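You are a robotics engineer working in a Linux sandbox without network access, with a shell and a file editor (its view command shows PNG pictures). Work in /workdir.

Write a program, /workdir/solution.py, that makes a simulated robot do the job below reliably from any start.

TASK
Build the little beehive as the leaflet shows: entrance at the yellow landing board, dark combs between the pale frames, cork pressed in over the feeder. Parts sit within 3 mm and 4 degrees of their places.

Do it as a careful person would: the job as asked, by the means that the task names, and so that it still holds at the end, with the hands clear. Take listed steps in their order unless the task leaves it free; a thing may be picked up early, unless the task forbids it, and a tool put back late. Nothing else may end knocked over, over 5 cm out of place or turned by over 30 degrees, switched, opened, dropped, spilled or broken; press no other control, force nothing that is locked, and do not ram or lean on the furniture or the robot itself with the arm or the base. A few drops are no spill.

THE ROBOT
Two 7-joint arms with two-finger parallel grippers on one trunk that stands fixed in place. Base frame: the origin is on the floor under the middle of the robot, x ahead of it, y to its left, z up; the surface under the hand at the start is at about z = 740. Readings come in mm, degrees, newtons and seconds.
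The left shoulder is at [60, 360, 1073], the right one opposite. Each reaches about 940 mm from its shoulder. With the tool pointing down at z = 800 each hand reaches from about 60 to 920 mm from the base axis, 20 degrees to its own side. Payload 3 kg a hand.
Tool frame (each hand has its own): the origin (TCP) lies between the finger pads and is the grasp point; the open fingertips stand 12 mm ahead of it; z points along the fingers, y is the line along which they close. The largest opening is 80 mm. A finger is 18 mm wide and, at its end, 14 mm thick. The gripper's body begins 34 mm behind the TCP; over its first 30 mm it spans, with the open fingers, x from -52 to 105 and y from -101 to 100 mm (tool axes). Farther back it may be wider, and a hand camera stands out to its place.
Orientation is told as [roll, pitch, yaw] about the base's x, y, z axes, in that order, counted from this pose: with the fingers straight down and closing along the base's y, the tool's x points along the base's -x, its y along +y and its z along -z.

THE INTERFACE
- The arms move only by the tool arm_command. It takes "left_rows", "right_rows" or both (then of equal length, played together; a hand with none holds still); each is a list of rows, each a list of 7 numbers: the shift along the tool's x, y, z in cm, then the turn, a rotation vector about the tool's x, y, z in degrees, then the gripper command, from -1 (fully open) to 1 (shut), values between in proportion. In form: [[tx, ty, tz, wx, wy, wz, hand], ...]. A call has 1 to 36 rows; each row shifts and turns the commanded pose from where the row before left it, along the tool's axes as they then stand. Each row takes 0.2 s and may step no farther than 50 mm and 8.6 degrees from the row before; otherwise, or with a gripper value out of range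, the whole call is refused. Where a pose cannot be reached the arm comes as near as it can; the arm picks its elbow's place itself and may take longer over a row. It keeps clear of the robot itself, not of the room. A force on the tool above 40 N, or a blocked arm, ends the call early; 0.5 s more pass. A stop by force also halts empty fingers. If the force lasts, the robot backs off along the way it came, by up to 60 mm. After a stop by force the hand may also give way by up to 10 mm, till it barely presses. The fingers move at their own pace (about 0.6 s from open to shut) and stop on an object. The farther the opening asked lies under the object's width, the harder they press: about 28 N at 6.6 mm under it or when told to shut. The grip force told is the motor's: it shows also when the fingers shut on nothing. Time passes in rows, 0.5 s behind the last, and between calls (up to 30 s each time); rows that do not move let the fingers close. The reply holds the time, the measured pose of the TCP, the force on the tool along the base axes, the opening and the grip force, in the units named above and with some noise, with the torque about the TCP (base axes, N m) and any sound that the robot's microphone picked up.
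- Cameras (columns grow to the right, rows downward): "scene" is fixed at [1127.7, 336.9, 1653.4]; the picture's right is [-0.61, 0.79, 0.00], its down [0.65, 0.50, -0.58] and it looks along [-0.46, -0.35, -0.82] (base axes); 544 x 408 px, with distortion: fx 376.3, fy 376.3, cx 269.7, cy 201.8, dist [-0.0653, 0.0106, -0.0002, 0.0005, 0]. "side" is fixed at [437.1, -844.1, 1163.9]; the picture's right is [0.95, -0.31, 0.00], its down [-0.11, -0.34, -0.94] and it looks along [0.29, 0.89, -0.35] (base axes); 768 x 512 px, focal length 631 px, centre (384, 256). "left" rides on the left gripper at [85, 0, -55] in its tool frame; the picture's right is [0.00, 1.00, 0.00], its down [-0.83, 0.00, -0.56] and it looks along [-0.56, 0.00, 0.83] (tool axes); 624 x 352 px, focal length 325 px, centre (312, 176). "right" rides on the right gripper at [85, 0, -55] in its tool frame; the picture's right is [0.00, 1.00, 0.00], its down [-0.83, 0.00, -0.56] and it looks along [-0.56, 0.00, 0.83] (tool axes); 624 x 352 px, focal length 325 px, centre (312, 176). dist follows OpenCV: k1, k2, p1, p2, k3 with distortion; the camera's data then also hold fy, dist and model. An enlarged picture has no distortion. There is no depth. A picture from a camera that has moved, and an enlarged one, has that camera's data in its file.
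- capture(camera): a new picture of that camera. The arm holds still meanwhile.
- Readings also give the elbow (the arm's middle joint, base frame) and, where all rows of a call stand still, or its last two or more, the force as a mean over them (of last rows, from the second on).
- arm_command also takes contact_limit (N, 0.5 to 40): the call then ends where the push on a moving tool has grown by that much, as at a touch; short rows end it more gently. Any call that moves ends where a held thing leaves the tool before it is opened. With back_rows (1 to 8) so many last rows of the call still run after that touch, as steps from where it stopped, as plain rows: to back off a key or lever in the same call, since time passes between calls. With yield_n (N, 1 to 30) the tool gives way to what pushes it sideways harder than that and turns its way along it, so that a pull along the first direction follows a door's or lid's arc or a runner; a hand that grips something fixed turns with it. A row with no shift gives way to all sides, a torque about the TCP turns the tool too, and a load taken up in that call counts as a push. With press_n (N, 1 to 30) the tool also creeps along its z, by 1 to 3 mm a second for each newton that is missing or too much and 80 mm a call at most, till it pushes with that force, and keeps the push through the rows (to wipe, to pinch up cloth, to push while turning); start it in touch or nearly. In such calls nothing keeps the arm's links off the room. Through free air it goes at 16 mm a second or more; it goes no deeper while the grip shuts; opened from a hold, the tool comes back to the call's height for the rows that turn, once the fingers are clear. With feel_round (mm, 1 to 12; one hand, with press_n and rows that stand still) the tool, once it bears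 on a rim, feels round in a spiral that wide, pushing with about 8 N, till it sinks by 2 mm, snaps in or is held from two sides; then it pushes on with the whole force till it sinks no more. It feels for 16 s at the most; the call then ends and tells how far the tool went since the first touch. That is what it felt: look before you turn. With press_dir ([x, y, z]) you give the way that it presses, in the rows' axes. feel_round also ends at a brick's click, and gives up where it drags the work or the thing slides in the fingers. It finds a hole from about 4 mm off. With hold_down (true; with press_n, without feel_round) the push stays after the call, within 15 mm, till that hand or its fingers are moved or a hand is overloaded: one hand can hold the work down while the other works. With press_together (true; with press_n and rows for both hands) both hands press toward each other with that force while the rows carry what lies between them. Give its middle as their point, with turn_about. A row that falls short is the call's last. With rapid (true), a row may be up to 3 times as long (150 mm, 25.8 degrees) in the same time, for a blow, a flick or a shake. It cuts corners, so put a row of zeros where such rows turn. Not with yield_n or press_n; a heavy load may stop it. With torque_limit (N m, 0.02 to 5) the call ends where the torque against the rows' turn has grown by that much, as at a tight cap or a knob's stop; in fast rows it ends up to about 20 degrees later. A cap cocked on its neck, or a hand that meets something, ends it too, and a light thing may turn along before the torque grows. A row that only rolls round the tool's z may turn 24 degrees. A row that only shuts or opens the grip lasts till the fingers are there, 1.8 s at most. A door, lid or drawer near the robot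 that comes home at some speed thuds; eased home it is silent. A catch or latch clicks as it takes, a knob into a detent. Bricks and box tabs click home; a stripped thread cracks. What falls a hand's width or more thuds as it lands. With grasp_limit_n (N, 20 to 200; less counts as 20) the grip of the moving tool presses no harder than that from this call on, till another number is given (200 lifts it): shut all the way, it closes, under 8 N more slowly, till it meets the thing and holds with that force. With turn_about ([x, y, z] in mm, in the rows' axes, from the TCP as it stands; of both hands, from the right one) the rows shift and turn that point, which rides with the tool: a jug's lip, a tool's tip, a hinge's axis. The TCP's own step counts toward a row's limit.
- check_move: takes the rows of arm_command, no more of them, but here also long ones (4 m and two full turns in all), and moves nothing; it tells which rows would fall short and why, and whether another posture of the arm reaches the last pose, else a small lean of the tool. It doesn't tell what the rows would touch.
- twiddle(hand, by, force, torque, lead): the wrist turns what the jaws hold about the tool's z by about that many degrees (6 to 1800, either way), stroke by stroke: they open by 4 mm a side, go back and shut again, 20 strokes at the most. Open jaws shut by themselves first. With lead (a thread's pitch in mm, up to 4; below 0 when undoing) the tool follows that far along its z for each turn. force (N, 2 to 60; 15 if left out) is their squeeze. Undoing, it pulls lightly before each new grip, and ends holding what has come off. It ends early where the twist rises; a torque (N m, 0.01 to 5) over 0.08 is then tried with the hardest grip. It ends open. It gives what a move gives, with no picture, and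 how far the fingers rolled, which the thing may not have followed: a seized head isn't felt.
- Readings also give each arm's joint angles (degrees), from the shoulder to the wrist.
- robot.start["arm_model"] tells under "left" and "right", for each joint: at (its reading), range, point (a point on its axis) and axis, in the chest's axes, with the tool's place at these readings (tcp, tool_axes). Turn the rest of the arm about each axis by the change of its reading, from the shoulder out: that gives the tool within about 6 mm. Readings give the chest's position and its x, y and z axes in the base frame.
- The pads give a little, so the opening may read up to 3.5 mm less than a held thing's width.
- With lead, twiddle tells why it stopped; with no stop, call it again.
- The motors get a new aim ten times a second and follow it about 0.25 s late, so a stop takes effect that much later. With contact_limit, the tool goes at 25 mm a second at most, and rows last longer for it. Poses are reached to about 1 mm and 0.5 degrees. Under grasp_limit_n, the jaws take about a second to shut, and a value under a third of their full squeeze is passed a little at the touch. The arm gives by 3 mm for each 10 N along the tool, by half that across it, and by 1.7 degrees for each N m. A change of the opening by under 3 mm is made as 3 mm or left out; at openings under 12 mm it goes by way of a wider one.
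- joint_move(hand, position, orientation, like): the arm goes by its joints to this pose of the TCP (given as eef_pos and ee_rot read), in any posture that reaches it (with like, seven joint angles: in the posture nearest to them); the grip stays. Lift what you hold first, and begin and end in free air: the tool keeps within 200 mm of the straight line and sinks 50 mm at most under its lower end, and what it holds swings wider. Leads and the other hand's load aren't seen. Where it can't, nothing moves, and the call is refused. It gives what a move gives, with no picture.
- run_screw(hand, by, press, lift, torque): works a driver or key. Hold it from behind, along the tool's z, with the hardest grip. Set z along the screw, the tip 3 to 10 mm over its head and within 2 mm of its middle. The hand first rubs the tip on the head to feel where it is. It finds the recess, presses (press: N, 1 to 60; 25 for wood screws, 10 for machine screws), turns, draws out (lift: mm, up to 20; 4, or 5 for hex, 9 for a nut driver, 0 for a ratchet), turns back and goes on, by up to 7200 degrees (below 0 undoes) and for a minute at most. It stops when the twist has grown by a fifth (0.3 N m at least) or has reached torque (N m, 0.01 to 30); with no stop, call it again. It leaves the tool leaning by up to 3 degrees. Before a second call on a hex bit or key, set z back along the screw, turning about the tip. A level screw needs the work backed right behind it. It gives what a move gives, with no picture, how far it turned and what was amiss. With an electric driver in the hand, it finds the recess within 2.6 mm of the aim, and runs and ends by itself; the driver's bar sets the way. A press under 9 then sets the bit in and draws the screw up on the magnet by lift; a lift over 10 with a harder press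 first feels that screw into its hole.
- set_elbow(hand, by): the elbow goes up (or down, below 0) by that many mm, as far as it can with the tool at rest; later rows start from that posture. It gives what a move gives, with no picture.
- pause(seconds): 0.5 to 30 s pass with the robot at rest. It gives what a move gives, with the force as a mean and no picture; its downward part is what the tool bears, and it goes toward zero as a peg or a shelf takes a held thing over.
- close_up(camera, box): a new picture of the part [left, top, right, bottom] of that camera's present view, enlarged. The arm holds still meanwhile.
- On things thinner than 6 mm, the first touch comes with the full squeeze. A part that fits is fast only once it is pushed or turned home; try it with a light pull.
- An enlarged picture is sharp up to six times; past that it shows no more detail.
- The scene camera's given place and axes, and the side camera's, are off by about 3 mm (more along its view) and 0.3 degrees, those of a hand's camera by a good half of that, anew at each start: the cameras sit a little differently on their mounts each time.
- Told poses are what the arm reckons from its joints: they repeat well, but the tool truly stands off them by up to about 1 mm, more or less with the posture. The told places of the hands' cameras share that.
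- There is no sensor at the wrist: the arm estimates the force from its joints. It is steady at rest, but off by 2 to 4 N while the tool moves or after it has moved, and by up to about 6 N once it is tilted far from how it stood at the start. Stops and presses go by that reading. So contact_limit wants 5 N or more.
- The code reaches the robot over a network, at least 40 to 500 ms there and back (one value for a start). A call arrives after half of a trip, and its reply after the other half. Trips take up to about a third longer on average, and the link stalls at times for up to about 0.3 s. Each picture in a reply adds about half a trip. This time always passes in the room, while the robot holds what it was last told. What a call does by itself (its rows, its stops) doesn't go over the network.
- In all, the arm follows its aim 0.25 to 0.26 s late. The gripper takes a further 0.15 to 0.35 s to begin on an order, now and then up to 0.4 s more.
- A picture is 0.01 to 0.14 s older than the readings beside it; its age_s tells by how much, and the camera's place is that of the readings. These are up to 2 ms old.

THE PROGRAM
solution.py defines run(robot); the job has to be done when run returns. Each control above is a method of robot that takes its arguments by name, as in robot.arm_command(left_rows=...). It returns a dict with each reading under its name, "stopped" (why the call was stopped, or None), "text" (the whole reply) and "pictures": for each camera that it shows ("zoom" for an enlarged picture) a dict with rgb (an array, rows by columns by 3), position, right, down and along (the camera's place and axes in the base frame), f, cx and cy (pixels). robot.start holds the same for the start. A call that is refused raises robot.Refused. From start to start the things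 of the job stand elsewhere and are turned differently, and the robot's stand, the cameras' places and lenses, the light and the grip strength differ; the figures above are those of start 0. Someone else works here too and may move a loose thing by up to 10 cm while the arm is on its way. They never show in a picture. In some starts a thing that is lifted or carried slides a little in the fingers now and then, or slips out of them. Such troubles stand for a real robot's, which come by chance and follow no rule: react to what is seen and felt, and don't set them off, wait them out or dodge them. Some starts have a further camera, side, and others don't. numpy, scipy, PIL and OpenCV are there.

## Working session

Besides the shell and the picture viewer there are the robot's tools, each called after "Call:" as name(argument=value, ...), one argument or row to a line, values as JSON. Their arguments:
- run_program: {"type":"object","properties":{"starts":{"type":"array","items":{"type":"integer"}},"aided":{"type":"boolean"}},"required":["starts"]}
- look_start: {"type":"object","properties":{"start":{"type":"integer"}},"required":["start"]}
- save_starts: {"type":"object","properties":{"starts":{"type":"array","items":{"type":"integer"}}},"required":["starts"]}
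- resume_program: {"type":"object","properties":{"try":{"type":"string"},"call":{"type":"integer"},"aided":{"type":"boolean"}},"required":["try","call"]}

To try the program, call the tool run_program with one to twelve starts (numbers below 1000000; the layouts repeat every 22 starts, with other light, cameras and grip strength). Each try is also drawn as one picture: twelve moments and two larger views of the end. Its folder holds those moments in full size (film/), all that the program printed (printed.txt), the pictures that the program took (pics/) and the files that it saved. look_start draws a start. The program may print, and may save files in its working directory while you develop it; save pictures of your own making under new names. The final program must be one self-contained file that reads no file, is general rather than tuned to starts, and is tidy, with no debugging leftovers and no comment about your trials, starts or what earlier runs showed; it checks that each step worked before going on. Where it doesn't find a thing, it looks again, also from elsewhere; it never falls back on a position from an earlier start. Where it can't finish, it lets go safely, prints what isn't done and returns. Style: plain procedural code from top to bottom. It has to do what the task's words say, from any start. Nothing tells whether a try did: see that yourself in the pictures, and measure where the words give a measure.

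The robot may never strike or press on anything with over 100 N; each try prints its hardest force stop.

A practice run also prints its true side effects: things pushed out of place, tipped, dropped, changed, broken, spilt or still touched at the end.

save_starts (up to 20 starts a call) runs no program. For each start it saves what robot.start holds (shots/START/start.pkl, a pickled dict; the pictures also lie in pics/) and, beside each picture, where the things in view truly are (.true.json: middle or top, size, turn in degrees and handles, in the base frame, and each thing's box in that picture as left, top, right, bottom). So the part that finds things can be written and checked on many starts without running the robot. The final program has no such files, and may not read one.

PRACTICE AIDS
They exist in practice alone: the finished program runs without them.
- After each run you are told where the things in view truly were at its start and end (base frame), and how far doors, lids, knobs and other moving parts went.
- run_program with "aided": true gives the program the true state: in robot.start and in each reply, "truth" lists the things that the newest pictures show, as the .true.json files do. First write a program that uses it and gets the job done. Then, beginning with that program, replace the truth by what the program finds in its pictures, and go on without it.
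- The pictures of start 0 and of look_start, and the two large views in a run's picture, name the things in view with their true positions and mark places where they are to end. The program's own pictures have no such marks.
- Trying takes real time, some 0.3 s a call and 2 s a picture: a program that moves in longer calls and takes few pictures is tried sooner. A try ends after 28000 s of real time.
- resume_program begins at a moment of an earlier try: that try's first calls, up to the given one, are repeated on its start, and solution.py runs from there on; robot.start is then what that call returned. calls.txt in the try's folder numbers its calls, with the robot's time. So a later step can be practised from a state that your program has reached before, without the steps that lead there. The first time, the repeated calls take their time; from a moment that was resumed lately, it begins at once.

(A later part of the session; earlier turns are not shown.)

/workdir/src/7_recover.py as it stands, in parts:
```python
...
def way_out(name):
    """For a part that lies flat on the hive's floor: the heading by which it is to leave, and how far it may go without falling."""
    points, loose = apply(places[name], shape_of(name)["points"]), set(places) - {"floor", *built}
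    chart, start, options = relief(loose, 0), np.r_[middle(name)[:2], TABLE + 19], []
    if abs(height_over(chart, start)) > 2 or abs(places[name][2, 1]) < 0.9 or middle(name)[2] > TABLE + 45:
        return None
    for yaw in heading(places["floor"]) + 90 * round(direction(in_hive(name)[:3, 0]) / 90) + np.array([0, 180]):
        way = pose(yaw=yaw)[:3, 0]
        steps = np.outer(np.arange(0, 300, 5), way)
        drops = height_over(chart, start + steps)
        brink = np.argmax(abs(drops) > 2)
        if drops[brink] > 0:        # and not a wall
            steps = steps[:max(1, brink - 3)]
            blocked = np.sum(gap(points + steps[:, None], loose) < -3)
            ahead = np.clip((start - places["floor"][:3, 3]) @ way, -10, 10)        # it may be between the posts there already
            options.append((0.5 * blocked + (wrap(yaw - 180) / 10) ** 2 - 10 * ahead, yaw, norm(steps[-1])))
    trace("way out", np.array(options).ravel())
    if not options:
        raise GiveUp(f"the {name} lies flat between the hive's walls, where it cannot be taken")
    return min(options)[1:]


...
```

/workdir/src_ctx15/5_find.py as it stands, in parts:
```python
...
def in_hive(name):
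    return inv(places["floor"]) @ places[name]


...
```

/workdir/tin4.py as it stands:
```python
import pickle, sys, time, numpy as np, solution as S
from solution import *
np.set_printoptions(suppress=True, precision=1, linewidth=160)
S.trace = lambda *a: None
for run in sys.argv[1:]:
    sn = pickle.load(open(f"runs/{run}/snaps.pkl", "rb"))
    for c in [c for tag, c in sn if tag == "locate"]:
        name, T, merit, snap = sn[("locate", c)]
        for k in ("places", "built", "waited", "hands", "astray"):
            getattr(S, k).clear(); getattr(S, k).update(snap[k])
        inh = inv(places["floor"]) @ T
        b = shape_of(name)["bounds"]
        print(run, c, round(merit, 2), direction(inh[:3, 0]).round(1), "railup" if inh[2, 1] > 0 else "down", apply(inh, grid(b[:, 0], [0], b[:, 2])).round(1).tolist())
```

```bash
cd /workdir; for s in 1086 1089 1092; do echo "== $s"; sed -n '/PLAN/,$p' runs/082_start$s/printed.txt | grep -v -E '^  #|option|joints|reach every|measure|proper inf|makeshift 300|neighbour' | cut -c1-200 | head -40; done; python3 tin4.py 082_start1086 082_start1089 082_start1092
```

```text
== 1086
PLAN 1 face -1 cross False [-46. -46.  22.   0.   0. 180.]
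#97 STEP long wall 1
#97 RECOVER long wall 1
#105 hive left [654.9  15.4 740.   -0.   -0.  -95.6] 0.64
#105 locate long wall 1 [ 648.9 -108.7  955.1  -44.    32.8 -114.9] 0.32 
#111 hive left [654.8  15.6 739.9  -0.   -0.  -95.9] 0.31
#111 hive left [654.8  15.6 739.9  -0.   -0.  -95.9] 0.31
#111 locate long wall 1 [ 650.3   -9.9  977.8  -32.5   34.6 -113.8] 0.43 
#117 locate long wall 1 [712.3 -70.3 900.  -42.6 -45.6 -36.1] 0.27 
#126 hive right [654.1  14.7 739.9  -0.    0.  -95.6] 0.82
#126 locate long wall 1 [ 651.4  -11.1  977.5  -33.7   34.7 -118. ] 0.00 
#133 locate long wall 1 [1003.4  192.7  837.4 -159.7  -80.3  109.9] 0.41 
#142 locate long wall 1 [ 651.2   -5.   975.8  -32.4   34.5 -113.3] 0.00 
#151 locate long wall 1 [ 650.3   -9.9  977.8  -32.5   34.6 -113.8] 0.00 
#157 locate long wall 1 [ 650.3   -9.9  977.8  -32.5   34.6 -113.8] 0.00 
#166 locate long wall 1 [ 650.3   -9.9  977.8  -32.5   34.6 -113.8] 0.00 
#172 locate long wall 1 [ 650.3   -9.9  977.8  -32.5   34.6 -113.8] 0.00 
Stopped: the long wall 1 is not to be found
Not fitted: long wall 1, entrance wall, vent wall, feeder, comb 1, comb 2, pale frame 1, pale frame 2, cover, cork, roof
                                                                                                                                                                                                        
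== 1089
PLAN 0 face 1 cross True [-45.  13.  22.  -0.  -0. -90.]
#78 STEP long wall 1
#78 RECOVER long wall 1
#88 hive left [ 668.2    8.6  740.    -0.1   -0.  -100.3] 0.65
#88 locate long wall 1 [689.1  30.5 868.2 -11.9  -2.7 169. ] 0.00 
#94 hive left [ 667.7    8.7  740.1   -0.    -0.  -100.3] 0.82
#94 locate long wall 1 [685.7  30.3 866.2 -16.1  -0.9 176. ] 0.00 
#103 hive right [ 669.6    9.   739.9   -0.     0.  -100.2] 0.76
#103 locate long wall 1 [685.1  32.4 863.   -6.7   0.5 171.9] 0.00 
#112 locate long wall 1 [850.3 321.5 757.2 -90.   -5.7 126.2] 0.20 
#121 locate long wall 1 [684.7  38.9 855.9 -10.7   2.2 168.7] 0.00 
#130 locate long wall 1 [767.5 452.3 884.  -41.1  24.2 143. ] 0.13 
#136 locate long wall 1 [820.3 639.1 843.  -75.5 -36.5  31.2] 0.34 
#145 locate long wall 1 [681.8  33.4 861.2 -18.9  -4.3 179.8] 0.00 
#151 locate long wall 1 [683.9  32.6 863.7 -16.   -0.3 167.9] 0.00 
Stopped: the long wall 1 is not to be found
Not fitted: long wall 1, long wall 2, entrance wall, vent wall, feeder, comb 1, comb 2, pale frame 1, pale frame 2, cover, cork, roof
                                                                                                                                                                                                        
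== 1092
PLAN 1 face 1 cross True [45. 52. 22.  0.  0. 97.]
#94 STEP long wall 1
#94 RECOVER long wall 1
#102 hive left [ 667.7   29.3  739.7   -0.     0.  -100. ] 0.80
#102 locate long wall 1 [717.1  83.3 774.9 -83.8   0.1  -3.8] 0.86 
#102 way out [188.96 -10.01  15.  ]
#115 hive left [ 671.4   11.2  739.7    0.    -0.  -164.4] 0.86
#115 locate long wall 1 [741.3 -10.1 775.  -83.6  -0.  -68. ] 0.89 
#115 way out [ 11.6  -74.36  15.  ]
#115 pushes left 42 0 inf
#115 pushes left 30 0 inf
#115 pushes left 18 0 inf
#115 pushes right 42 0 inf
#115 pushes right 30 0 inf
#115 pushes right 18 0 inf
Stopped: the long wall 1 cannot be got out of the hive
Not fitted: long wall 1, entrance wall, vent wall, feeder, comb 1, comb 2, pale frame 1, pale frame 2, cover, cork, roof
                                                                                                                                                                                                        
082_start1086 105 0.32 -19.3 down [[-8.8, -24.6, 199.4], [53.9, 30.7, 263.0], [131.6, -73.8, 103.6], [194.3, -18.6, 167.2]]
082_start1086 111 0.43 -18.3 down [[-109.0, -17.2, 215.1], [-43.6, 20.7, 288.0], [29.4, -62.8, 114.6], [94.8, -25.0, 187.5]]
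082_start1086 117 0.27 59.4 down [[137.4, 23.7, 42.7], [48.1, 12.2, 96.8], [200.3, 130.3, 169.1], [111.1, 118.8, 223.2]]
082_start1086 126 0.0 -22.4 down [[-109.5, -7.4, 216.2], [-41.2, 27.5, 288.1], [25.0, -62.9, 115.4], [93.2, -28.0, 187.3]]
082_start1086 133 0.41 -154.4 down [[-125.9, 411.3, 26.9], [-197.9, 336.6, 10.3], [-152.8, 398.4, 201.4], [-224.7, 323.8, 184.8]]
082_start1086 142 0.0 -17.6 down [[-114.5, -17.3, 213.1], [-49.6, 21.1, 286.1], [24.5, -61.5, 112.8], [89.4, -23.1, 185.8]]
082_start1086 151 0.0 -18.2 down [[-109.7, -16.6, 215.2], [-44.3, 21.3, 288.1], [28.8, -62.1, 114.8], [94.1, -24.3, 187.7]]
082_start1086 157 0.0 -18.2 down [[-109.7, -16.6, 215.2], [-44.3, 21.3, 288.1], [28.8, -62.1, 114.8], [94.1, -24.3, 187.7]]
082_start1086 166 0.0 -18.2 down [[-109.7, -16.6, 215.2], [-44.3, 21.3, 288.1], [28.8, -62.1, 114.8], [94.1, -24.3, 187.7]]
082_start1086 172 0.0 -18.2 down [[-109.7, -16.6, 215.2], [-44.3, 21.3, 288.1], [28.8, -62.1, 114.8], [94.1, -24.3, 187.7]]
082_start1089 88 0.0 -90.6 down [[-46.0, 100.3, 21.4], [-24.3, 104.9, 124.1], [-47.9, -76.5, 29.7], [-26.2, -71.9, 132.4]]
082_start1089 94 0.0 -83.7 down [[-63.0, 97.0, 23.8], [-34.2, 101.8, 124.7], [-43.4, -78.9, 26.5], [-14.7, -74.1, 127.4]]
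082_start1089 103 0.0 -87.8 down [[-41.4, 100.0, 19.7], [-29.1, 99.5, 123.9], [-34.6, -76.9, 18.0], [-22.3, -77.4, 122.3]]
082_start1089 112 0.2 -133.6 down [[-355.0, 258.4, 8.7], [-278.9, 186.0, 8.6], [-476.4, 130.8, 26.1], [-400.3, 58.4, 26.1]]
082_start1089 121 0.0 -91.1 down [[-49.8, 102.3, 16.3], [-30.5, 98.0, 119.4], [-53.1, -74.6, 9.5], [-33.8, -78.9, 112.7]]
082_start1089 130 0.13 -116.8 down [[-464.3, 149.6, 108.3], [-417.3, 89.5, 180.4], [-537.1, 5.5, 35.7], [-490.0, -54.6, 107.8]]
082_start1089 136 0.34 131.5 down [[-533.9, 62.0, 29.4], [-599.7, -17.1, 50.4], [-628.0, 168.5, 134.7], [-693.9, 89.5, 155.8]]
082_start1089 145 0.0 -80.0 down [[-73.7, 81.4, 15.7], [-41.5, 94.6, 114.8], [-43.0, -92.4, 28.9], [-10.9, -79.2, 127.9]]
082_start1089 151 0.0 -91.8 down [[-51.8, 98.8, 22.5], [-23.0, 98.3, 123.4], [-57.4, -78.1, 23.2], [-28.6, -78.6, 124.2]]
082_start1092 102 0.86 96.2 down [[51.5, -37.5, 24.0], [-52.3, -48.7, 35.3], [32.4, 138.5, 23.9], [-71.4, 127.2, 35.2]]
082_start1092 115 0.89 96.4 down [[52.0, -36.9, 23.7], [-51.7, -48.6, 35.3], [32.2, 139.0, 23.7], [-71.5, 127.3, 35.3]]
```

```bash
cd /workdir && sed -n '/PLAN/,$p' runs/082_start1089/printed.txt | head -14 | cut -c1-220; sed -n '/PLAN/,$p' runs/082_start1086/printed.txt | head -10 | cut -c1-220; ls runs/082_start1089/pics | grep png | sed -n '20,50p' | tr '\n' ' '; cat tile.py
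```

```text
PLAN 0 face 1 cross True [-45.  13.  22.  -0.  -0. -90.]
  #74 t256.3 l n36 [ 692.6   44.7  980.   -10.3    0.2 -175.8] err [ 0.1  0.1 -0.  -0.1  0.2  0. ] F [ 0.6  1.1 -1.3] w 15.6 
  #75 t257.9 l n5 [686.5  31.4 959.3 -11.1   0.1 169.5] err [-0.   0.3  0.4  0.1  0.1 -0.2] F [ 1.   0.7 -0.5] w 15.6 
  #76 t263.4 l n16 [686.9  30.8 844.9 -11.1   0.2 169.5] err [ 0.5  0.6 -0.3  0.1  0.2 -0.2] F [-1.6  1.9 -0.8] w 15.6 
  #77 t264.6 l n1 [687.   30.9 844.7 -11.1   0.1 169.5] err [ 0.6  0.6 -0.1  0.1  0.1 -0.2] F [-1.5  1.7  0.2] w 49.7 
  #78 t267.6 l n12 [684.2  19.7 903.2 -11.2   0.1 169.5] err [-0.1  0.7  0.3  0.2  0.1 -0.2] F [-0.4  0.9 -0.6] w 49.7 
#78 STEP long wall 1
#78 RECOVER long wall 1
  #79 t269.8 l n8 [684.5  19.5 979.2 -11.1   0.1 169.5] err [ 0.2  0.9  0.6  0.1  0.1 -0.2] F [-0.2  1.5 -0.1] w 49.7 
  #80 t273.6 r n16 [ 469.6 -520.2 1130.8   -0.1    0.     0. ] err [ 0.4 -0.2 -0.8  0.1  0.   0. ] F [-3.2  0.5  1.2] w 80.1 
  #81 t276.5 l n6 [ 684.6   19.7 1090.9  -11.2    0.1  169.5] err [ 0.3  0.4 -1.   0.2  0.1 -0.2] F [ 0.   0.3 -2.8] w 79.8 
  #82 t279.3 l n0 [ 752.2  112.6 1090.2    0.1   -2.8 -129.8] err [ 0.1  0.4 -0.2 -0.1  0.2 -0.2] F [0.  0.2 0. ] w 79.8 
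#82 joints [  15.4   37.8    5.8   60.6   -0.9   82.6 -109.7] [  16.34   37.86    4.21   60.51    0.23   82.75 -110.34]
  #83 t280.4 l n2 [ 751.8  113.  1083.9    0.1   -2.8 -129.8] err [ 0.1 -0.1  0.3 -0.1  0.2 -0.2] F [-0.6 -0.1 -0.8] w 79.6 
PLAN 1 face -1 cross False [-46. -46.  22.   0.   0. 180.]
  #94 t284.1 l n15 [ 640.8   59.3  960.9  -11.1    0.1 -100.2] err [-0.4  0.6 -0.   0.1  0.1 -0.1] F [ 0.5  0.  -1.2] w 15.6 
  #95 t289.1 l n16 [ 641.7   59.6  863.9  -11.1    0.1 -100.2] err [  0.1  -2.  -17.9   0.1   0.1  -0.1] F [ 0.8  1.6 -1.9] w 15.6 stopped in row 15 (left hand): the force on the tool changed by as much as was a
  #96 t290.3 l n1 [ 640.9   60.   863.8  -11.1    0.1 -100.2] err [ 0.3 -0.8  0.3  0.  -0.  -0. ] F [ 0.1  1.1 -2.6] w 49.6 
  #97 t293.3 l n12 [ 652.2   56.9  922.5  -11.1    0.1 -100.2] err [-0.7 -0.7  0.4 -0.   0.   0. ] F [-0.6 -0.9 -3.2] w 49.6 
#97 STEP long wall 1
#97 RECOVER long wall 1
  #98 t295.3 l n7 [ 652.2   57.9  979.4  -11.1    0.1 -100.2] err [ 0.3 -0.8  0.8 -0.   0.   0. ] F [-0.2 -1.8 -2.4] w 49.6 
  #99 t299.1 r n16 [ 469.1 -520.6 1129.9    0.    -0.2   -0.2] err [ 0.9 -0.6  0.1  0.  -0.2  0.2] F [ 2.4 -1.9 -0.6] w 80.0 
  #100 t302.4 l n12 [ 698.7  136.9 1084.1    0.3   -2.9 -129.9] err [-0.1 -0.6  0.1 -0.3  0.1 -0.1] F [ 2.   0.3 -3.3] w 79.6 
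060_left.png 064_right.png 067_right.png 069_right.png 071_right.png 074_right.png 076_right.png 078_right.png 081_right.png 084_left.png 087_left.png 104_left.png 106_left.png 109_left.png 112_left.png 114_left.png 116_left.png 122_right.png 124_right.png 126_right.png 132_left.png 134_left.png 136_left.png 142_right.png 144_right.png 146_right.png 152_left.png 154_left.png 156_left.png 159_left.png 161_left.png import sys,cv2,numpy as np,glob
# tile.py RUN out cols scale id...
run,out,cols,scale=sys.argv[1],sys.argv[2],int(sys.argv[3]),float(sys.argv[4])
ims=[]
for i in sys.argv[5:]:
    f=sorted(glob.glob(f'runs/{run}/pics/{int(i):03d}_*.png'))[0]
    im=cv2.imread(f); im=cv2.resize(im,(int(624*scale),int(352*scale)),interpolation=cv2.INTER_CUBIC)
    cv2.putText(im,f.split('/')[-1][:-4],(5,16),0,0.5,(0,0,255),1); ims.append(im)
while len(ims)%cols: ims.append(np.zeros_like(ims[0]))
cv2.imwrite(f'v/{out}.png',np.vstack([np.hstack(ims[k:k+cols]) for k in range(0,len(ims),cols)]))
```

View /workdir/runs/082_start1089/film.png

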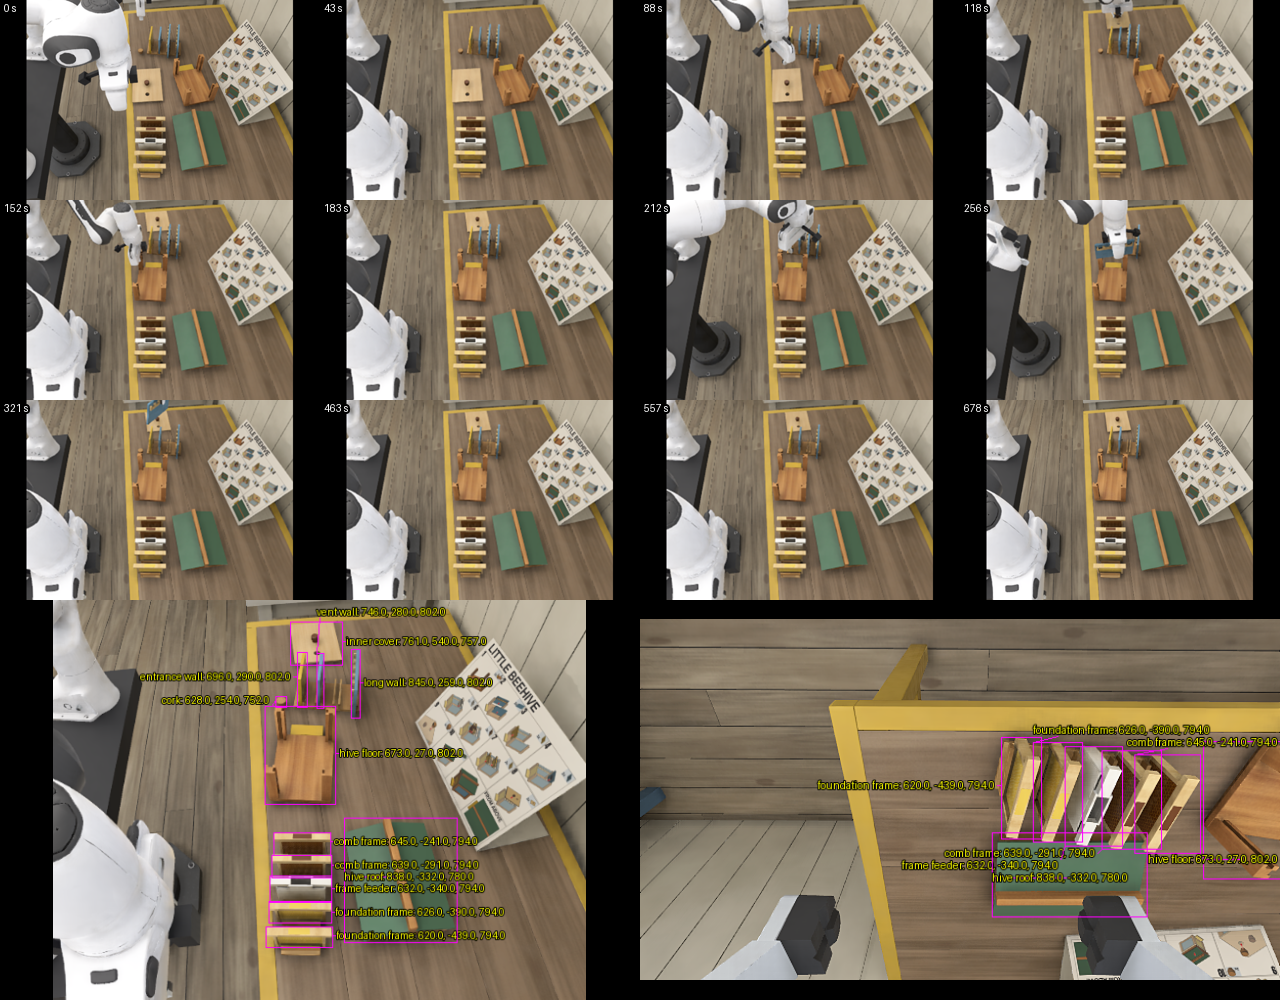

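```bash
cd /workdir && python3 tile.py 082_start1089 a 2 1.0 84 87 104 106 && python3 tile.py 082_start1086 b 2 1.0 $(ls runs/082_start1086/pics | grep png | awk -F_ '$1>=88' | head -4 | cut -d_ -f1 | sed 's/^0*//')
```

```text
(no output)
```

View /workdir/v/a.png

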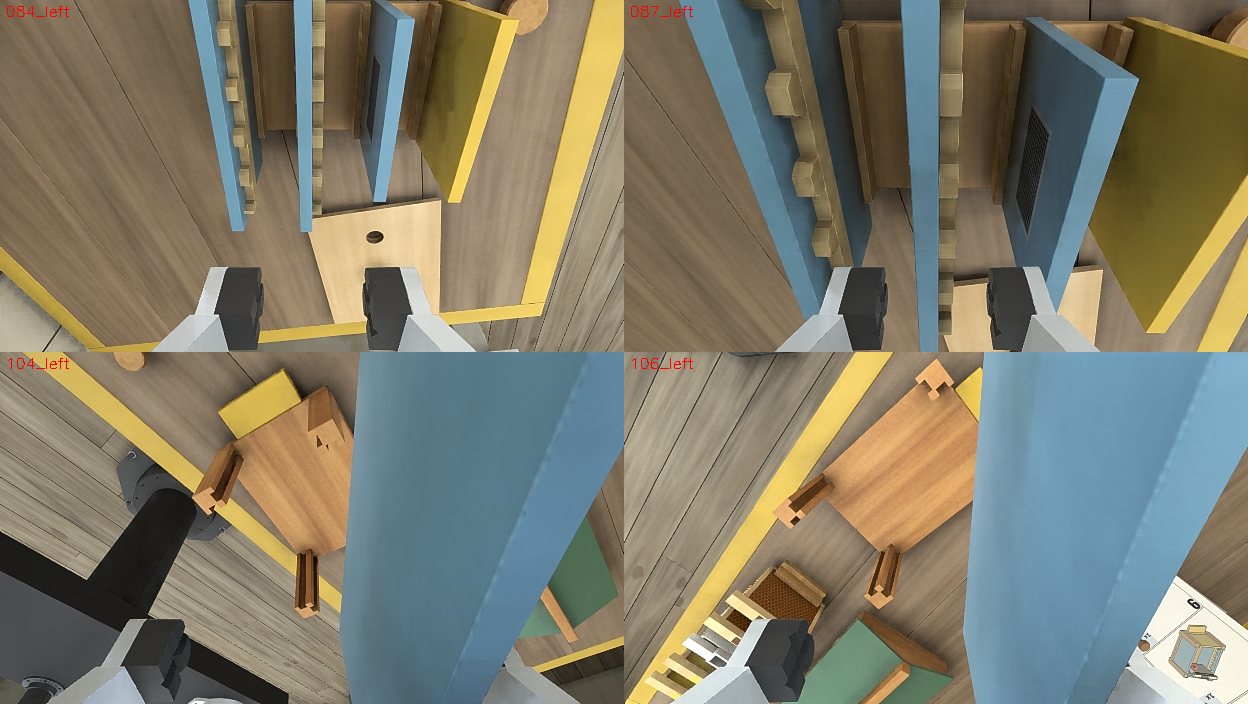

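```bash
cd /workdir && python3 - <<'EOF'
p='src/7_recover.py'
s=open(p).read()
old='''    """For a part that lies flat on the hive's floor: the heading by which it is to leave, and how far it may go without falling."""'''
new='''    """For a part that lies flat along the hive's floor: the heading by which it is to leave, and how far it may go safely."""'''
assert old in s
s=s.replace(old,new)
old="""    return min(options)[1:]
"""
new="""    return min(options)[1:] if abs(in_hive(name)[0, 0]) > 0.7 else None     # one that lies across has room to be slid
"""
assert old in s
s=s.replace(old,new)
open(p,'w').write(s)
EOF
sh again.sh 082_start1092 102
```

```text
(no output)
```

Call:
resume_program(
  try="082_start1092",
  call=102,
  aided=true,
)

```text
start 1092: the program ran to its end; ended at 2015 s after 397 calls; force stops 0; side effects: none; picture: runs/083_start1092/film.png
truly, at the start (base frame, mm): hive floor middle [831.0, 35.0, 802.0], turned -86.0 degrees; long wall middle [786.0, 274.0, 802.0], turned 88.0 degrees; long wall middle [838.0, 272.0, 802.0], turned 88.0 degrees; entrance wall middle [686.0, 278.0, 802.0], turned -92.0 degrees; vent wall middle [738.0, 276.0, 802.0], turned -92.0 degrees; foundation frame middle [636.0, -357.0, 794.0], turned 5.0 degrees; comb frame middle [622.0, -208.0, 794.0], turned 5.0 degrees; comb frame middle [617.0, -158.0, 794.0], turned 5.0 degrees; foundation frame middle [631.0, -308.0, 794.0], turned 5.0 degrees; frame feeder middle [627.0, -258.0, 794.0], turned 5.0 degrees; inner cover middle [636.0, 31.0, 757.0], turned -88.0 degrees; hive roof middle [844.0, -245.0, 780.0], turned -89.0 degrees; cork middle [563.0, 195.0, 752.0], turned -90.0 degrees; slotted stand middle [627.0, -258.0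, 754.0], turned 5.0 degrees; slotted stand middle [764.0, 275.0, 754.0], turned -92.0 degrees
truly, at the end (base frame, mm): hive floor middle [555.0, 124.0, 802.0], turned -98.0 degrees; long wall middle [490.0, 114.0, 812.0], turned -98.0 degrees; long wall middle [584.0, 131.0, 766.0], turned -8.0 degrees; entrance wall middle [655.0, 561.0, 793.0], turned -90.0 degrees; vent wall middle [738.0, 292.0, 802.0], turned -98.0 degrees; foundation frame middle [636.0, -357.0, 794.0], turned 5.0 degrees; comb frame middle [622.0, -208.0, 794.0], turned 5.0 degrees; comb frame middle [617.0, -158.0, 794.0], turned 5.0 degrees; foundation frame middle [631.0, -308.0, 794.0], turned 5.0 degrees; frame feeder middle [627.0, -258.0, 794.0], turned 5.0 degrees; inner cover middle [760.0, 539.0, 757.0], turned -90.0 degrees; hive roof middle [844.0, -245.0, 780.0], turned -89.0 degrees; cork middle [780.0, 379.0, 752.0], turned -118.0 degrees; slotted stand middle [764.0, 288.0, 754.0], turned -98.0 degrees; slotted stand middle [627.0, -258.0, 754.0], turned 5.0 degrees
3.  0.1 8.  0.  0.1 0.1] F [-0.1  2.3 -0.2] w 30.0 
Stopped: the long wall 1 could not be got back
```

```bash
cd /workdir; cat runs/083_start1092/printed.txt | grep -v -E '^  #|option|joints|reach every|measure|proper inf|makeshift 300|neighbour' | cut -c1-200 | head -80; python3 tin4.py 083_start1092 | head -12
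```

```text
#102 STEP long wall 1
#102 RECOVER long wall 1
#109 hive left [ 667.5   28.8  739.9   -0.     0.  -100. ] 0.80
#109 locate long wall 1 [716.9  83.2 775.2 -83.8   0.1  -3.8] 0.88 
#109 way out [189. -10.  15.]
#109 ways 1281.85 [-127.37  147.85  -15.7 ] [ 40.17 100.77   4.39] [ 7.   8.9 12.9 18.9 18.9 17.6 14.2  7.6  6.5  5.4  4.9  3.9  4.   3.7  6.   5.8  3.6  5.5  7.1  4.2  6.1  1.6  4.3  4.3]
#109 hindrance cork
#109 STEP cork
#109 grasp cork 6.01 [   0.    0.   26. -180.    0. -120.]
#111 confirm cork [ 563.   195.5  740.    -0.    -0.  -119.3] 0.88 [ 562.8  195.7  740.     0.     0.  -119.8]
#113 confirm cork [ 563.7  195.3  740.     0.    -0.  -121. ] 0.89 [ 563.   195.5  740.     0.     0.  -119.3]
#135 hive left [ 667.8   29.   739.8   -0.     0.  -100. ] 0.81
#135 locate long wall 1 [717.1  83.5 774.9 -83.8  -0.1  -3.8] 0.88 
#135 way out [188.87 -10.04  15.  ]
#135 ways 1206.78 [-127.58  147.62  -15.7 ] [ 40.17 100.69   4.39] [ 7.   8.9 12.9 18.9 18.9 18.6 14.2  7.6  6.5  5.4  5.1  3.9  4.   3.7  5.9  5.8  3.6  5.5  5.6  1.6  3.5  1.5  3.1  3.1]
#135 hindrance None
#135 slide 30 [ 723.7    0.4  783.8 -180.     0.  -135. ] [ 737.8   34.2  783.8 -180.     0.  -133.5]
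#150 hive left [672.9  39.8 739.9  -0.    0.  -98.9] 0.85
#150 locate long wall 1 [726.1 110.2 775.3 -83.8   0.2  -0.4] 0.92 
#150 way out [192.59  -8.95  10.  ]
#150 ways 1242.39 [-141.02  125.15  -15.7 ] [39.96 92.61  4.39] [11.9 16.9 18.8 17.6 16.4 12.   7.6  6.5  5.   4.8  4.2  2.9  2.8  2.5  7.8  9.7  5.6  3.6  6.7  3.9  3.7  2.6  3.2  3.2]
#150 hindrance None
#150 slide 30 [ 737.6   27.6  784.4 -180.     0.  -135. ] [ 726.4   50.3  784.4 -180.     0.  -143.7]
#165 hive left [673.6  47.2 739.9  -0.    0.  -98.4] 0.82
#165 locate long wall 1 [731.2 122.6 774.7 -83.7   0.1 -10.5] 0.90 
#165 way out [194.63  -8.35  15.  ]
#165 ways 1294.80 [-133.92   99.29  -15.7 ] [40.07 83.31  4.39] [12.9 17.9 18.9 18.6 18.5 14.2  7.4  6.3  4.9  4.4  3.2  4.2  1.9  3.3  8.   6.4  4.   9.4  7.8  6.4  6.5  4.3  5.5  3.2]
#165 hindrance None
#165 slide 30 [750.6  35.1 783.3 180.    0.   45. ] [724.   45.2 783.3 180.    0.   34. ]
#180 hive left [670.5  50.3 740.   -0.    0.  -97.8] 0.80
#180 locate long wall 1 [723.6 128.3 775.2 -83.6  -0.  -17.2] 0.92 
#180 way out [197.56  -7.79  30.  ]
#180 ways 1202.18 [-122.35  115.99  -25.86] [-18.95  16.92 -17.17] [15.4 17.4 17.6 18.7 18.7 17.7 17.  15.9 16.  17.2 18.4 17.4 14.7 10.5 13.9  9.4 11.5  9.4  5.8  6.8  6.8  4.3  5.2  7.2]
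#180 hindrance entrance wall
#180 STEP entrance wall
#180 grasp entrance wall 10.92 [  0.   0. -18. 180.   0.  -0.]
#182 confirm entrance wall [685.7 278.  855.   -0.1  -0.   88.2] 0.96 [683.1 278.  855.    0.    0.   88. ]
#184 confirm entrance wall [685.6 277.8 854.9   0.1   0.   88. ] 0.91 [685.7 278.  855.    0.    0.   88.2]
#206 hive left [670.4  50.6 740.   -0.    0.  -97.8] 0.86
#206 locate long wall 1 [723.6 128.6 774.9 -83.6  -0.  -17.2] 0.95 
#206 way out [198.11  -7.78  30.  ]
#206 ways 1196.09 [-122.36  115.68  -25.86] [-18.95  16.68 -17.17] [14.4 14.4 17.6 18.7 18.7 17.7 17.  16.  16.  17.2 18.4 17.4 14.8 10.6 13.9  9.4 11.5  9.4  5.8  6.8  6.8  4.3  5.2  7.2]
#206 hindrance None
#206 slide 30 [735.5  42.3 785.5 180.   20.   45. ] [708.4  49.  785.5 180.   20.   32.8]
#221 hive left [655.8  57.8 739.8  -0.    0.  -97.9] 0.81
#221 locate long wall 1 [708.9 135.6 775.2 -83.6   0.1 -17.4] 0.90 
#221 way out [196.53  -7.95  25.  ]
#221 ways 1173.40 [-107.54  108.36  -25.86] [-12.14  11.07 -17.17] [14.4 14.4 16.4 16.4 16.4 16.5 16.5 14.9 13.9 14.8 14.9 15.  17.5 13.7 11.6 13.9  9.5 11.7  9.5  7.9  7.2  6.8  6.5  5.5]
#221 hindrance None
#221 slide 30 [717.5  46.4 783.4 180.    0.   45. ] [704.9  69.4 783.4 180.    0.   30.3]
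#236 hive left [654.9  73.8 740.   -0.    0.  -95.3] 0.80
#236 locate long wall 1 [704.5 154.  775.2 -83.6  -0.  -14.7] 0.90 
#236 way out [206.73  -5.29  30.  ]
#236 ways 1130.91 [-104.64   94.08  -25.86] [-10.81   0.12 -17.17] [14.4 14.4 14.4 15.4 15.4 15.4 15.5 15.5 14.7 13.8 13.8 13.9 14.4 16.5 13.9  9.9 11.9 11.2  9.5  9.5  7.   7.1  6.8  6.5]
#236 hindrance None
#236 slide 30 [ 717.5   65.3  783.6 -180.     0.  -135. ] [ 711.4   88.1  783.6  180.     0.  -140.1]
#251 hive left [654.9  89.1 739.9  -0.    0.  -92.7] 0.82
#251 locate long wall 1 [701.1 171.5 775.  -83.7   0.1 -12.2] 0.91 
#251 way out [214.93  -2.68  25.  ]
#251 ways 1175.81 [-102.74   80.1   -25.86] [ -9.94 -10.59 -17.17] [13.4 13.4 13.4 15.4 15.4 15.4 15.4 15.4 15.4 15.6 13.6 12.6 14.1 14.4 18.2 14.1  9.9  9.9 11.2  8.5  9.4  7.7  7.2  6.8]
#251 hindrance None
#251 slide 80 [727.1 109.7 792.  180.  -20.  135. ] [706.6 118.8 792.  180.  -20.  123.9]
#266 hive left [638.1 102.3 739.8  -0.    0.  -98.8] 0.80
#266 locate long wall 1 [690.1 176.9 774.9 -83.7   0.  -15.7] 0.91 
#266 way out [193.19  -8.77  25.  ]
#266 ways 1213.90 [-92.79  75.89 -33.05] [-59.73  60.38 -24.24] [20.7 26.9 26.  24.9 18.7 21.7 16.6 13.8 12.7 11.6  9.3  8.7  8.5  8.5  9.5  8.5  8.4  6.2  8.1  8.8  8.6  9.5  9.5  9.2]
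#266 hindrance None
#266 slide 30 [704.3  90.9 785.7 180.   20.   45. ] [678.7  99.2 785.7 180.   20.   33.1]
#281 hive left [627.6 106.7 739.7  -0.    0.  -98.4] 0.75
#281 locate long wall 1 [678.4 184.4 775.2 -83.7   0.  -15.9] 0.91 
#281 way out [194.37  -8.43  30.  ]
#281 ways 1081.79 [-76.61  52.41 -21.35] [-16.64  17.13  -9.65] [18.6 18.7 22.7 24.8 25.8 24.8 22.9 22.  23.1 23.  21.9 20.9 20.8 17.9 19.8 17.2 15.1 12.8 12.4 10.2 10.7 10.7 10.6  9.1]
#281 hindrance None
#281 slide 30 [708.6 146.  793.5 180.  -38.  112.5] [677.5 137.9 793.5 180.  -38.  112.5]
#296 hive left [612.2 101.5 739.8  -0.    0.  -96.9] 0.75
#296 locate long wall 1 [656.8 175.2 775.  -83.7  -0.1 -12.1] 0.91 
#296 way out [199.51  -6.94  30.  ]
#296 ways 930.71 [-59.33  -6.81  -8.66] [-29.66  -3.41  -4.33] [19.8 21.9 27.1 27.2 30.2 29.3 27.3 27.3 25.5 26.5 25.5 22.6 22.7 20.8 20.  20.8 19.7 20.7 19.5 22.4 24.2 24.1 23.1 23.1]
#296 hindrance None
#296 slide 30 [689.  138.6 793.2 180.  -38.  112.5] [662.7 133.9 793.2 180.  -38.  112.5]
083_start1092 109 0.88 96.2 down [[51.2, -37.5, 24.0], [-52.6, -48.7, 35.4], [32.1, 138.5, 23.8], [-71.7, 127.2, 35.2]]
083_start1092 135 0.88 96.3 down [[51.3, -37.5, 23.6], [-52.5, -48.9, 35.0], [31.9, 138.5, 23.9], [-71.9, 127.0, 35.3]]
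083_start1092 150 0.92 98.6 down [[38.6, -30.4, 24.4], [-64.6, -45.9, 35.6], [12.2, 144.6, 23.9], [-91.0, 129.1, 35.2]]
083_start1092 165 0.9 87.8 down [[18.0, -46.4, 23.4], [-86.3, -42.4, 34.9], [24.7, 130.5, 23.2], [-79.6, 134.5, 34.7]]
083_start1092 180 0.92 80.6 down [[4.0, -62.4, 23.4], [-98.9, -45.4, 35.2], [33.0, 112.2, 23.6], [-70.0, 129.2, 35.3]]
083_start1092 206 0.95 80.5 down [[3.9, -62.4, 23.1], [-99.0, -45.2, 34.8], [33.1, 112.2, 23.4], [-69.9, 129.4, 35.0]]
083_start1092 221 0.9 80.5 down [[3.9, -62.7, 23.7], [-99.0, -45.5, 35.4], [33.1, 111.9, 23.6], [-69.8, 129.1, 35.3]]
083_start1092 236 0.9 80.6 down [[4.1, -62.3, 23.5], [-98.9, -45.3, 35.2], [32.9, 112.3, 23.6], [-70.0, 129.3, 35.3]]
083_start1092 251 0.91 80.4 down [[3.8, -62.3, 23.6], [-99.2, -45.0, 35.2], [33.1, 112.2, 23.4], [-69.8, 129.5, 35.0]]
083_start1092 266 0.91 83.1 down [[11.3, -60.5, 23.5], [-92.3, -47.9, 35.1], [32.6, 115.2, 23.6], [-71.0, 127.8, 35.1]]
083_start1092 281 0.91 82.5 down [[7.6, -62.6, 24.0], [-95.9, -48.9, 35.6], [30.7, 112.9, 23.9], [-72.7, 126.6, 35.5]]
083_start1092 296 0.91 84.8 down [[17.4, -62.3, 23.6], [-86.5, -52.8, 35.1], [33.5, 114.0, 23.8], [-70.5, 123.5, 35.3]]
```

```bash
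cd /workdir && python3 - <<'EOF'
p='src/7_recover.py'
s=open(p).read()
old="""        if drops[brink] > 0:        # and not a wall
"""
new="""        if drops[brink] > 0 and way[0] < 0.75:      # neither into a wall nor away from the robot
"""
assert old in s
s=s.replace(old,new)
s=s.replace("""f"the {name} lies flat between the hive's walls, where it cannot be taken\"""","""f"the {name} lies flat in the hive and has no way out\"""")
open(p,'w').write(s)
EOF
sh mkexp.sh topple; python3 tin2.py | grep -v "^  "; grep -n "def way_out" -A24 src/7_recover.py; cat final.py
```

```text
076_start1073 1 [-7.2  3.9 28. ] -177.2 railup | -280 120.00000000000001 [671.3  10.  -15. ] 24
074_start1063 0 [-49.2   0.9  25.5] 0.6 down | 80 80.0 [671.3  10.  -15. ] 22
078_start1072 0 [-34.2   0.   28. ] -0.2 railup | 80 95.00000000000001 [671.3  10.  -15. ] 44
078_start1073 0 [ 5.3 -2.9 26.1] 2.0 down | -100 85.00000000000001 [ 671.3   10.  -165. ] 32
078_start1074 0 [-57.6   0.2  26.8] -0.3 down | 80 70.0 [671.3  10.  -15. ] 30
078_start1076 0 [32.1 -0.9 27.9] 0.5 railup | -100 60.0 [ 661.3   10.  -165. ] 29
078_start1077 0 [-3.4  0.1 27.7] 0.2 railup | 80 125.0 [661.3 -10.  -15. ] 15
078_start1078 1 [-31.8   2.   36.7] -177.3 railup | -277 94.99999999999999 [681.3  10.  -15. ] 13
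370:def way_out(name):
371-    """For a part that lies flat along the hive's floor: the heading by which it is to leave, and how far it may go safely."""
372-    points, loose = apply(places[name], shape_of(name)["points"]), set(places) - {"floor", *built}
373-    chart, start, options = relief(loose, 0), np.r_[middle(name)[:2], TABLE + 19], []
374-    if abs(height_over(chart, start)) > 2 or abs(places[name][2, 1]) < 0.9 or middle(name)[2] > TABLE + 45:
375-        return None
376-    for yaw in heading(places["floor"]) + 90 * round(direction(in_hive(name)[:3, 0]) / 90) + np.array([0, 180]):
377-        way = pose(yaw=yaw)[:3, 0]
378-        steps = np.outer(np.arange(0, 300, 5), way)
379-        drops = height_over(chart, start + steps)
380-        brink = np.argmax(abs(drops) > 2)
381-        if drops[brink] > 0 and way[0] < 0.75:      # neither into a wall nor away from the robot
382-            steps = steps[:max(1, brink - 3)]
383-            blocked = np.sum(gap(points + steps[:, None], loose) < -3)
384-            ahead = np.clip((start - places["floor"][:3, 3]) @ way, -10, 10)        # it may be between the posts there already
385-            options.append((0.5 * blocked + (wrap(yaw - 180) / 10) ** 2 - 10 * ahead, yaw, norm(steps[-1])))
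386-    trace("way out", np.array(options).ravel())
387-    if not options:
388-        raise GiveUp(f"the {name} lies flat in the hive and has no way out")
389-    return min(options)[1:] if abs(in_hive(name)[0, 0]) > 0.7 else None     # one that lies across has room to be slid
390-
391-
392-def plan_push(side, name, yaw, length):
393-    """The open hand's pose with one fingertip behind a part on the hive's floor and the other over it, and its stroke.
394-
import ast, glob
text = "".join(open(f).read() for f in sorted(glob.glob("src/[1-8]*.py")))
drop = set()
for node in ast.walk(ast.parse(text)):
    if isinstance(node, ast.Expr) and isinstance(node.value, ast.Call) and getattr(node.value.func, "id", "") == "trace":
        drop |= set(range(node.lineno, node.end_lineno + 1))
lines = [l for k, l in enumerate(text.split("\n"), 1) if k not in drop]
open("solution.py", "w").write("\n".join(lines).rstrip() + "\n")Traceback (most recent call last):
  File "/workdir/tin2.py", line 11, in <module>
    yaw, length = way_out(name)
    ^^^^^^^^^^^
TypeError: cannot unpack non-iterable NoneType object
```

```bash
cd /workdir && python3 final.py && python3 -c "import solution" && grep -c -E "trace|truth|open\(" solution.py; awk 'length>130' solution.py | wc -l; wc -l solution.py; python3 -m pyflakes solution.py 2>&1 | head; grep -n "#" solution.py | grep -v -- "-----" | cut -c1-170; cp solution.py final_084.py; rm -rf src_ctx16; cp -r src src_ctx16
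```

```text
0
0
2330 solution.py
python3.13: No module named pyflakes
80:WOOD = (125, 105, 82)       # the table's red, green and blue; the parts' colours are given for the same light
85:LIGHTS = np.array([(1.08, 1.08, 1.1), (0.83, 0.81, 0.79), (0.64, 0.6, 0.57), (0.47, 0.43, 0.39)])     # from bright to shaded
239:# How high over the table each part's origin is while the part waits (walls and frames in their stands).
305:places = {}   # part -> its pose, as last seen
306:built = {}    # part in the hive -> its pose in the floor's axes
307:astray = set()    # parts that have fallen or jammed, and may lie anyhow
308:mistaken = []     # parts, each with a pose in which it was seen but not felt
309:hands = {}    # side -> what is known of that hand
311:ON_TABLE = np.array([20, 20, 0.15, 0.03, 0.03, 10])    # how far a fit may move a part, in the part's axes
315:MOUNT_DOUBT = np.array([2, 2, 4, 0.25, 0.25, 0.25])    # how far off a camera may be, in its own axes
316:EYE_DOUBT = np.array([0.5, 0.5, 0.8, 0.08, 0.08, 0.08])    # the same, once it has been calibrated
753:    if name == "cork":      # which rests on an end, on its rim, or on rim and shaft
779:DOWN = np.diag([-1.0, 1.0, -1.0, 1.0])      # the tool with its fingers straight down
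780:CAMERA = pose((85, 0, -55), pitch=-34) @ pose(yaw=90)       # a hand's camera, in the tool's axes
784:CLEAR_Z = TABLE + 240                       # at this height the tool, and what it carries, passes over everything
785:LONGEST = 716.0                             # the arm from shoulder to wrist, stretched as far as is sound
786:EASY = np.array([0, 0, 0, 100, 0, 73, -45])         # the middle of each joint's useful range
787:SPAN = np.array([164, 99, 164, 68, 164, 106, 164])  # and how far that goes to either side
1110:SURE = 0.5      # share of matched edges at which a part counts as seen
1111:waited = {}     # part -> where it stood when it was last taken
1308:# Where the tool holds each kind of part (y, z in the part's axes), and how wide the part is there.
1312:PLAY = 16       # how much wider than the part the fingers open to go round it
1342:    up = (0, 0, 1) - face[2] * face * (abs(face[2]) < 0.6 and name in WALLS + FRAMES)     # as out of a slot
1506:sought = []         # parts whose recovery waits till another is out of the way
1507:TOO_HARD = 300      # the cost above which a way is not tried
1508:EDGE_LINE = TABLE_X[0] + 23     # a flat part whose middle is here can be taken by what overhangs the table
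1510:# The fingers may go round a part askew, as it will turn to the pads when they shut. An entry gives the tool's turn,
1511:# how much wider than the part the fingers open, and a price.
1541:    entries = [entry for entry in ENTRIES if name not in ROUND or np.allclose(entry[0], np.eye(4))]     # round things stay askew
1544:        hive = pose((665, 10, TABLE), yaw=square()) if overreach(places["floor"]) > 0 else places["floor"]     # once drawn back
1571:    ups = [((0, 0, 1), 80 * (name in WALLS))]       # a wall topples easily
1853:        if drops[brink] > 0 and way[0] < 0.75:      # neither into a wall nor away from the robot
1856:            ahead = np.clip((start - places["floor"][:3, 3]) @ way, -10, 10)        # it may be between the posts there already
1860:    return min(options)[1:] if abs(in_hive(name)[0, 0]) > 0.7 else None     # one that lies across has room to be slid
1961:                if name != "cork":      # which is still to be pressed
2062:IN_HAND = np.array([10, 0.4, 10, 0.15, 8, 0.4])     # a flat part, which may slide between the pads
2102:    if kind(name) == "long wall" and hand["opening"] < 12:      # the pads have left the rail
2224:    height = {"cover": 6, "roof": 18}[name]     # how far the lid goes down into or over the hive
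```

```bash
cd /workdir && python3 - <<'EOF'
import ast, collections
src=open('solution.py').read()
tree=ast.parse(src)
names=collections.Counter(n.id for n in ast.walk(tree) if isinstance(n, ast.Name))
for n in tree.body:
    if isinstance(n,(ast.FunctionDef,ast.ClassDef)) and names[n.name]==0: print("unused", n.name)
    if isinstance(n, ast.Assign):
        for t in ast.walk(n.targets[0]):
            if isinstance(t, ast.Name) and names[t.id]<2: print("unused const", t.id)
import builtins
top={n.name for n in tree.body if isinstance(n,(ast.FunctionDef,ast.ClassDef))}
for n in tree.body:
    if isinstance(n,ast.Assign):
        top|={t.id for t in ast.walk(n) if isinstance(t,ast.Name) and isinstance(t.ctx,ast.Store)}
    if isinstance(n,(ast.Import,ast.ImportFrom)):
        top|={(a.asname or a.name).split('.')[0] for a in n.names}
for f in tree.body:
    if isinstance(f,ast.FunctionDef):
        stores={t.id for t in ast.walk(f) if isinstance(t,ast.Name) and isinstance(t.ctx,ast.Store)}
        args={a.arg for t in ast.walk(f) if isinstance(t,ast.arguments) for a in t.args+t.kwonlyargs+[x for x in (t.vararg,t.kwarg) if x]}
        inner={t.name for t in ast.walk(f) if isinstance(t,(ast.FunctionDef,ast.ExceptHandler)) and t.name}
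        loads={t.id for t in ast.walk(f) if isinstance(t,ast.Name) and isinstance(t.ctx,ast.Load)}
        und=loads-stores-args-inner-top-set(dir(builtins))
        if und: print("undefined", f.name, und)
        un=stores-loads-{"_"}
        if un: print("unused local", f.name, un)
EOF
```

```text
unused run
unused local search_loose {'shown'}
```

```bash
cd /workdir && grep -n "shown" -B3 -A3 src/3_vision.py src/5_find.py | cut -c1-190
```

```text
src/3_vision.py-349-def skin_match(skin, views, evidence, poses):
src/3_vision.py-350-    """For each pose, how much the pictures speak for the part's being there, and how much of it they show."""
src/3_vision.py-351-    points, normals, which = skin
src/3_vision.py:352:    matched, shown = 0, 1e-6
src/3_vision.py-353-    for view, (chart, depths) in zip(views, evidence):
src/3_vision.py-354-        to_camera = inv(camera(view)) @ poses
src/3_vision.py-355-        seen = apply(to_camera, points)
--
src/3_vision.py-358-        areas = np.maximum(0, eyes @ normals.T - (points * normals).sum(1)) / norm(eyes, axis=1, keepdims=True)
src/3_vision.py-359-        areas *= inside & (seen[..., 2] < depths[rows, columns] + 4)
src/3_vision.py-360-        matched += (areas * chart[which, rows, columns]).mean(1)
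src/3_vision.py:361:        shown += areas.mean(1)
src/3_vision.py:362:    return matched / len(views), shown / len(views)
src/3_vision.py-363-
src/3_vision.py-364-
src/3_vision.py-365-def climb(rate, poses, centre, sizes, dice):
--
src/3_vision.py-418-
src/3_vision.py-419-    def judge(guess, reaches):
src/3_vision.py-420-        T, share = fit(name, guess, views, LOOSE, reaches)
src/3_vision.py:421:        matched, shown = np.ravel(skin_match(skin, views, evidence, T[None]))
src/3_vision.py-422-        share *= matched > 0.005 and height_over(supports, apply(T, skin[0])).min() < 15
src/3_vision.py-423-        score = share ** 2 * max(0, matched) * (1 - overlap(name, T)) ** 4 * odds_of(name, T)
src/3_vision.py:424:        trace("option", T, share, matched, shown, overlap(name, T), 100 * score)
src/3_vision.py-425-        return score, T, share
src/3_vision.py-426-
src/3_vision.py-427-    options = [judge(guess, (8, 6, 4, 3, 2, 1.5)) for guess in guesses]
```

```bash
cd /workdir && sed -i '421s/matched, shown = np.ravel(skin_match(skin, views, evidence, T\[None\]))/matched, _ = np.ravel(skin_match(skin, views, evidence, T[None]))/; 424s/matched, shown, /matched, /' src/3_vision.py && sed -n 419,425p src/3_vision.py && python3 final.py && python3 -c "import solution" && cp solution.py final_084.py && rm -rf src_ctx16 && cp -r src src_ctx16 && md5sum solution.py
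```

```text
    def judge(guess, reaches):
        T, share = fit(name, guess, views, LOOSE, reaches)
        matched, _ = np.ravel(skin_match(skin, views, evidence, T[None]))
        share *= matched > 0.005 and height_over(supports, apply(T, skin[0])).min() < 15
        score = share ** 2 * max(0, matched) * (1 - overlap(name, T)) ** 4 * odds_of(name, T)
        trace("option", T, share, matched, overlap(name, T), 100 * score)
        return score, T, share
e88445f37a1f7a8cf864f2e07ae20e3b  solution.py
```

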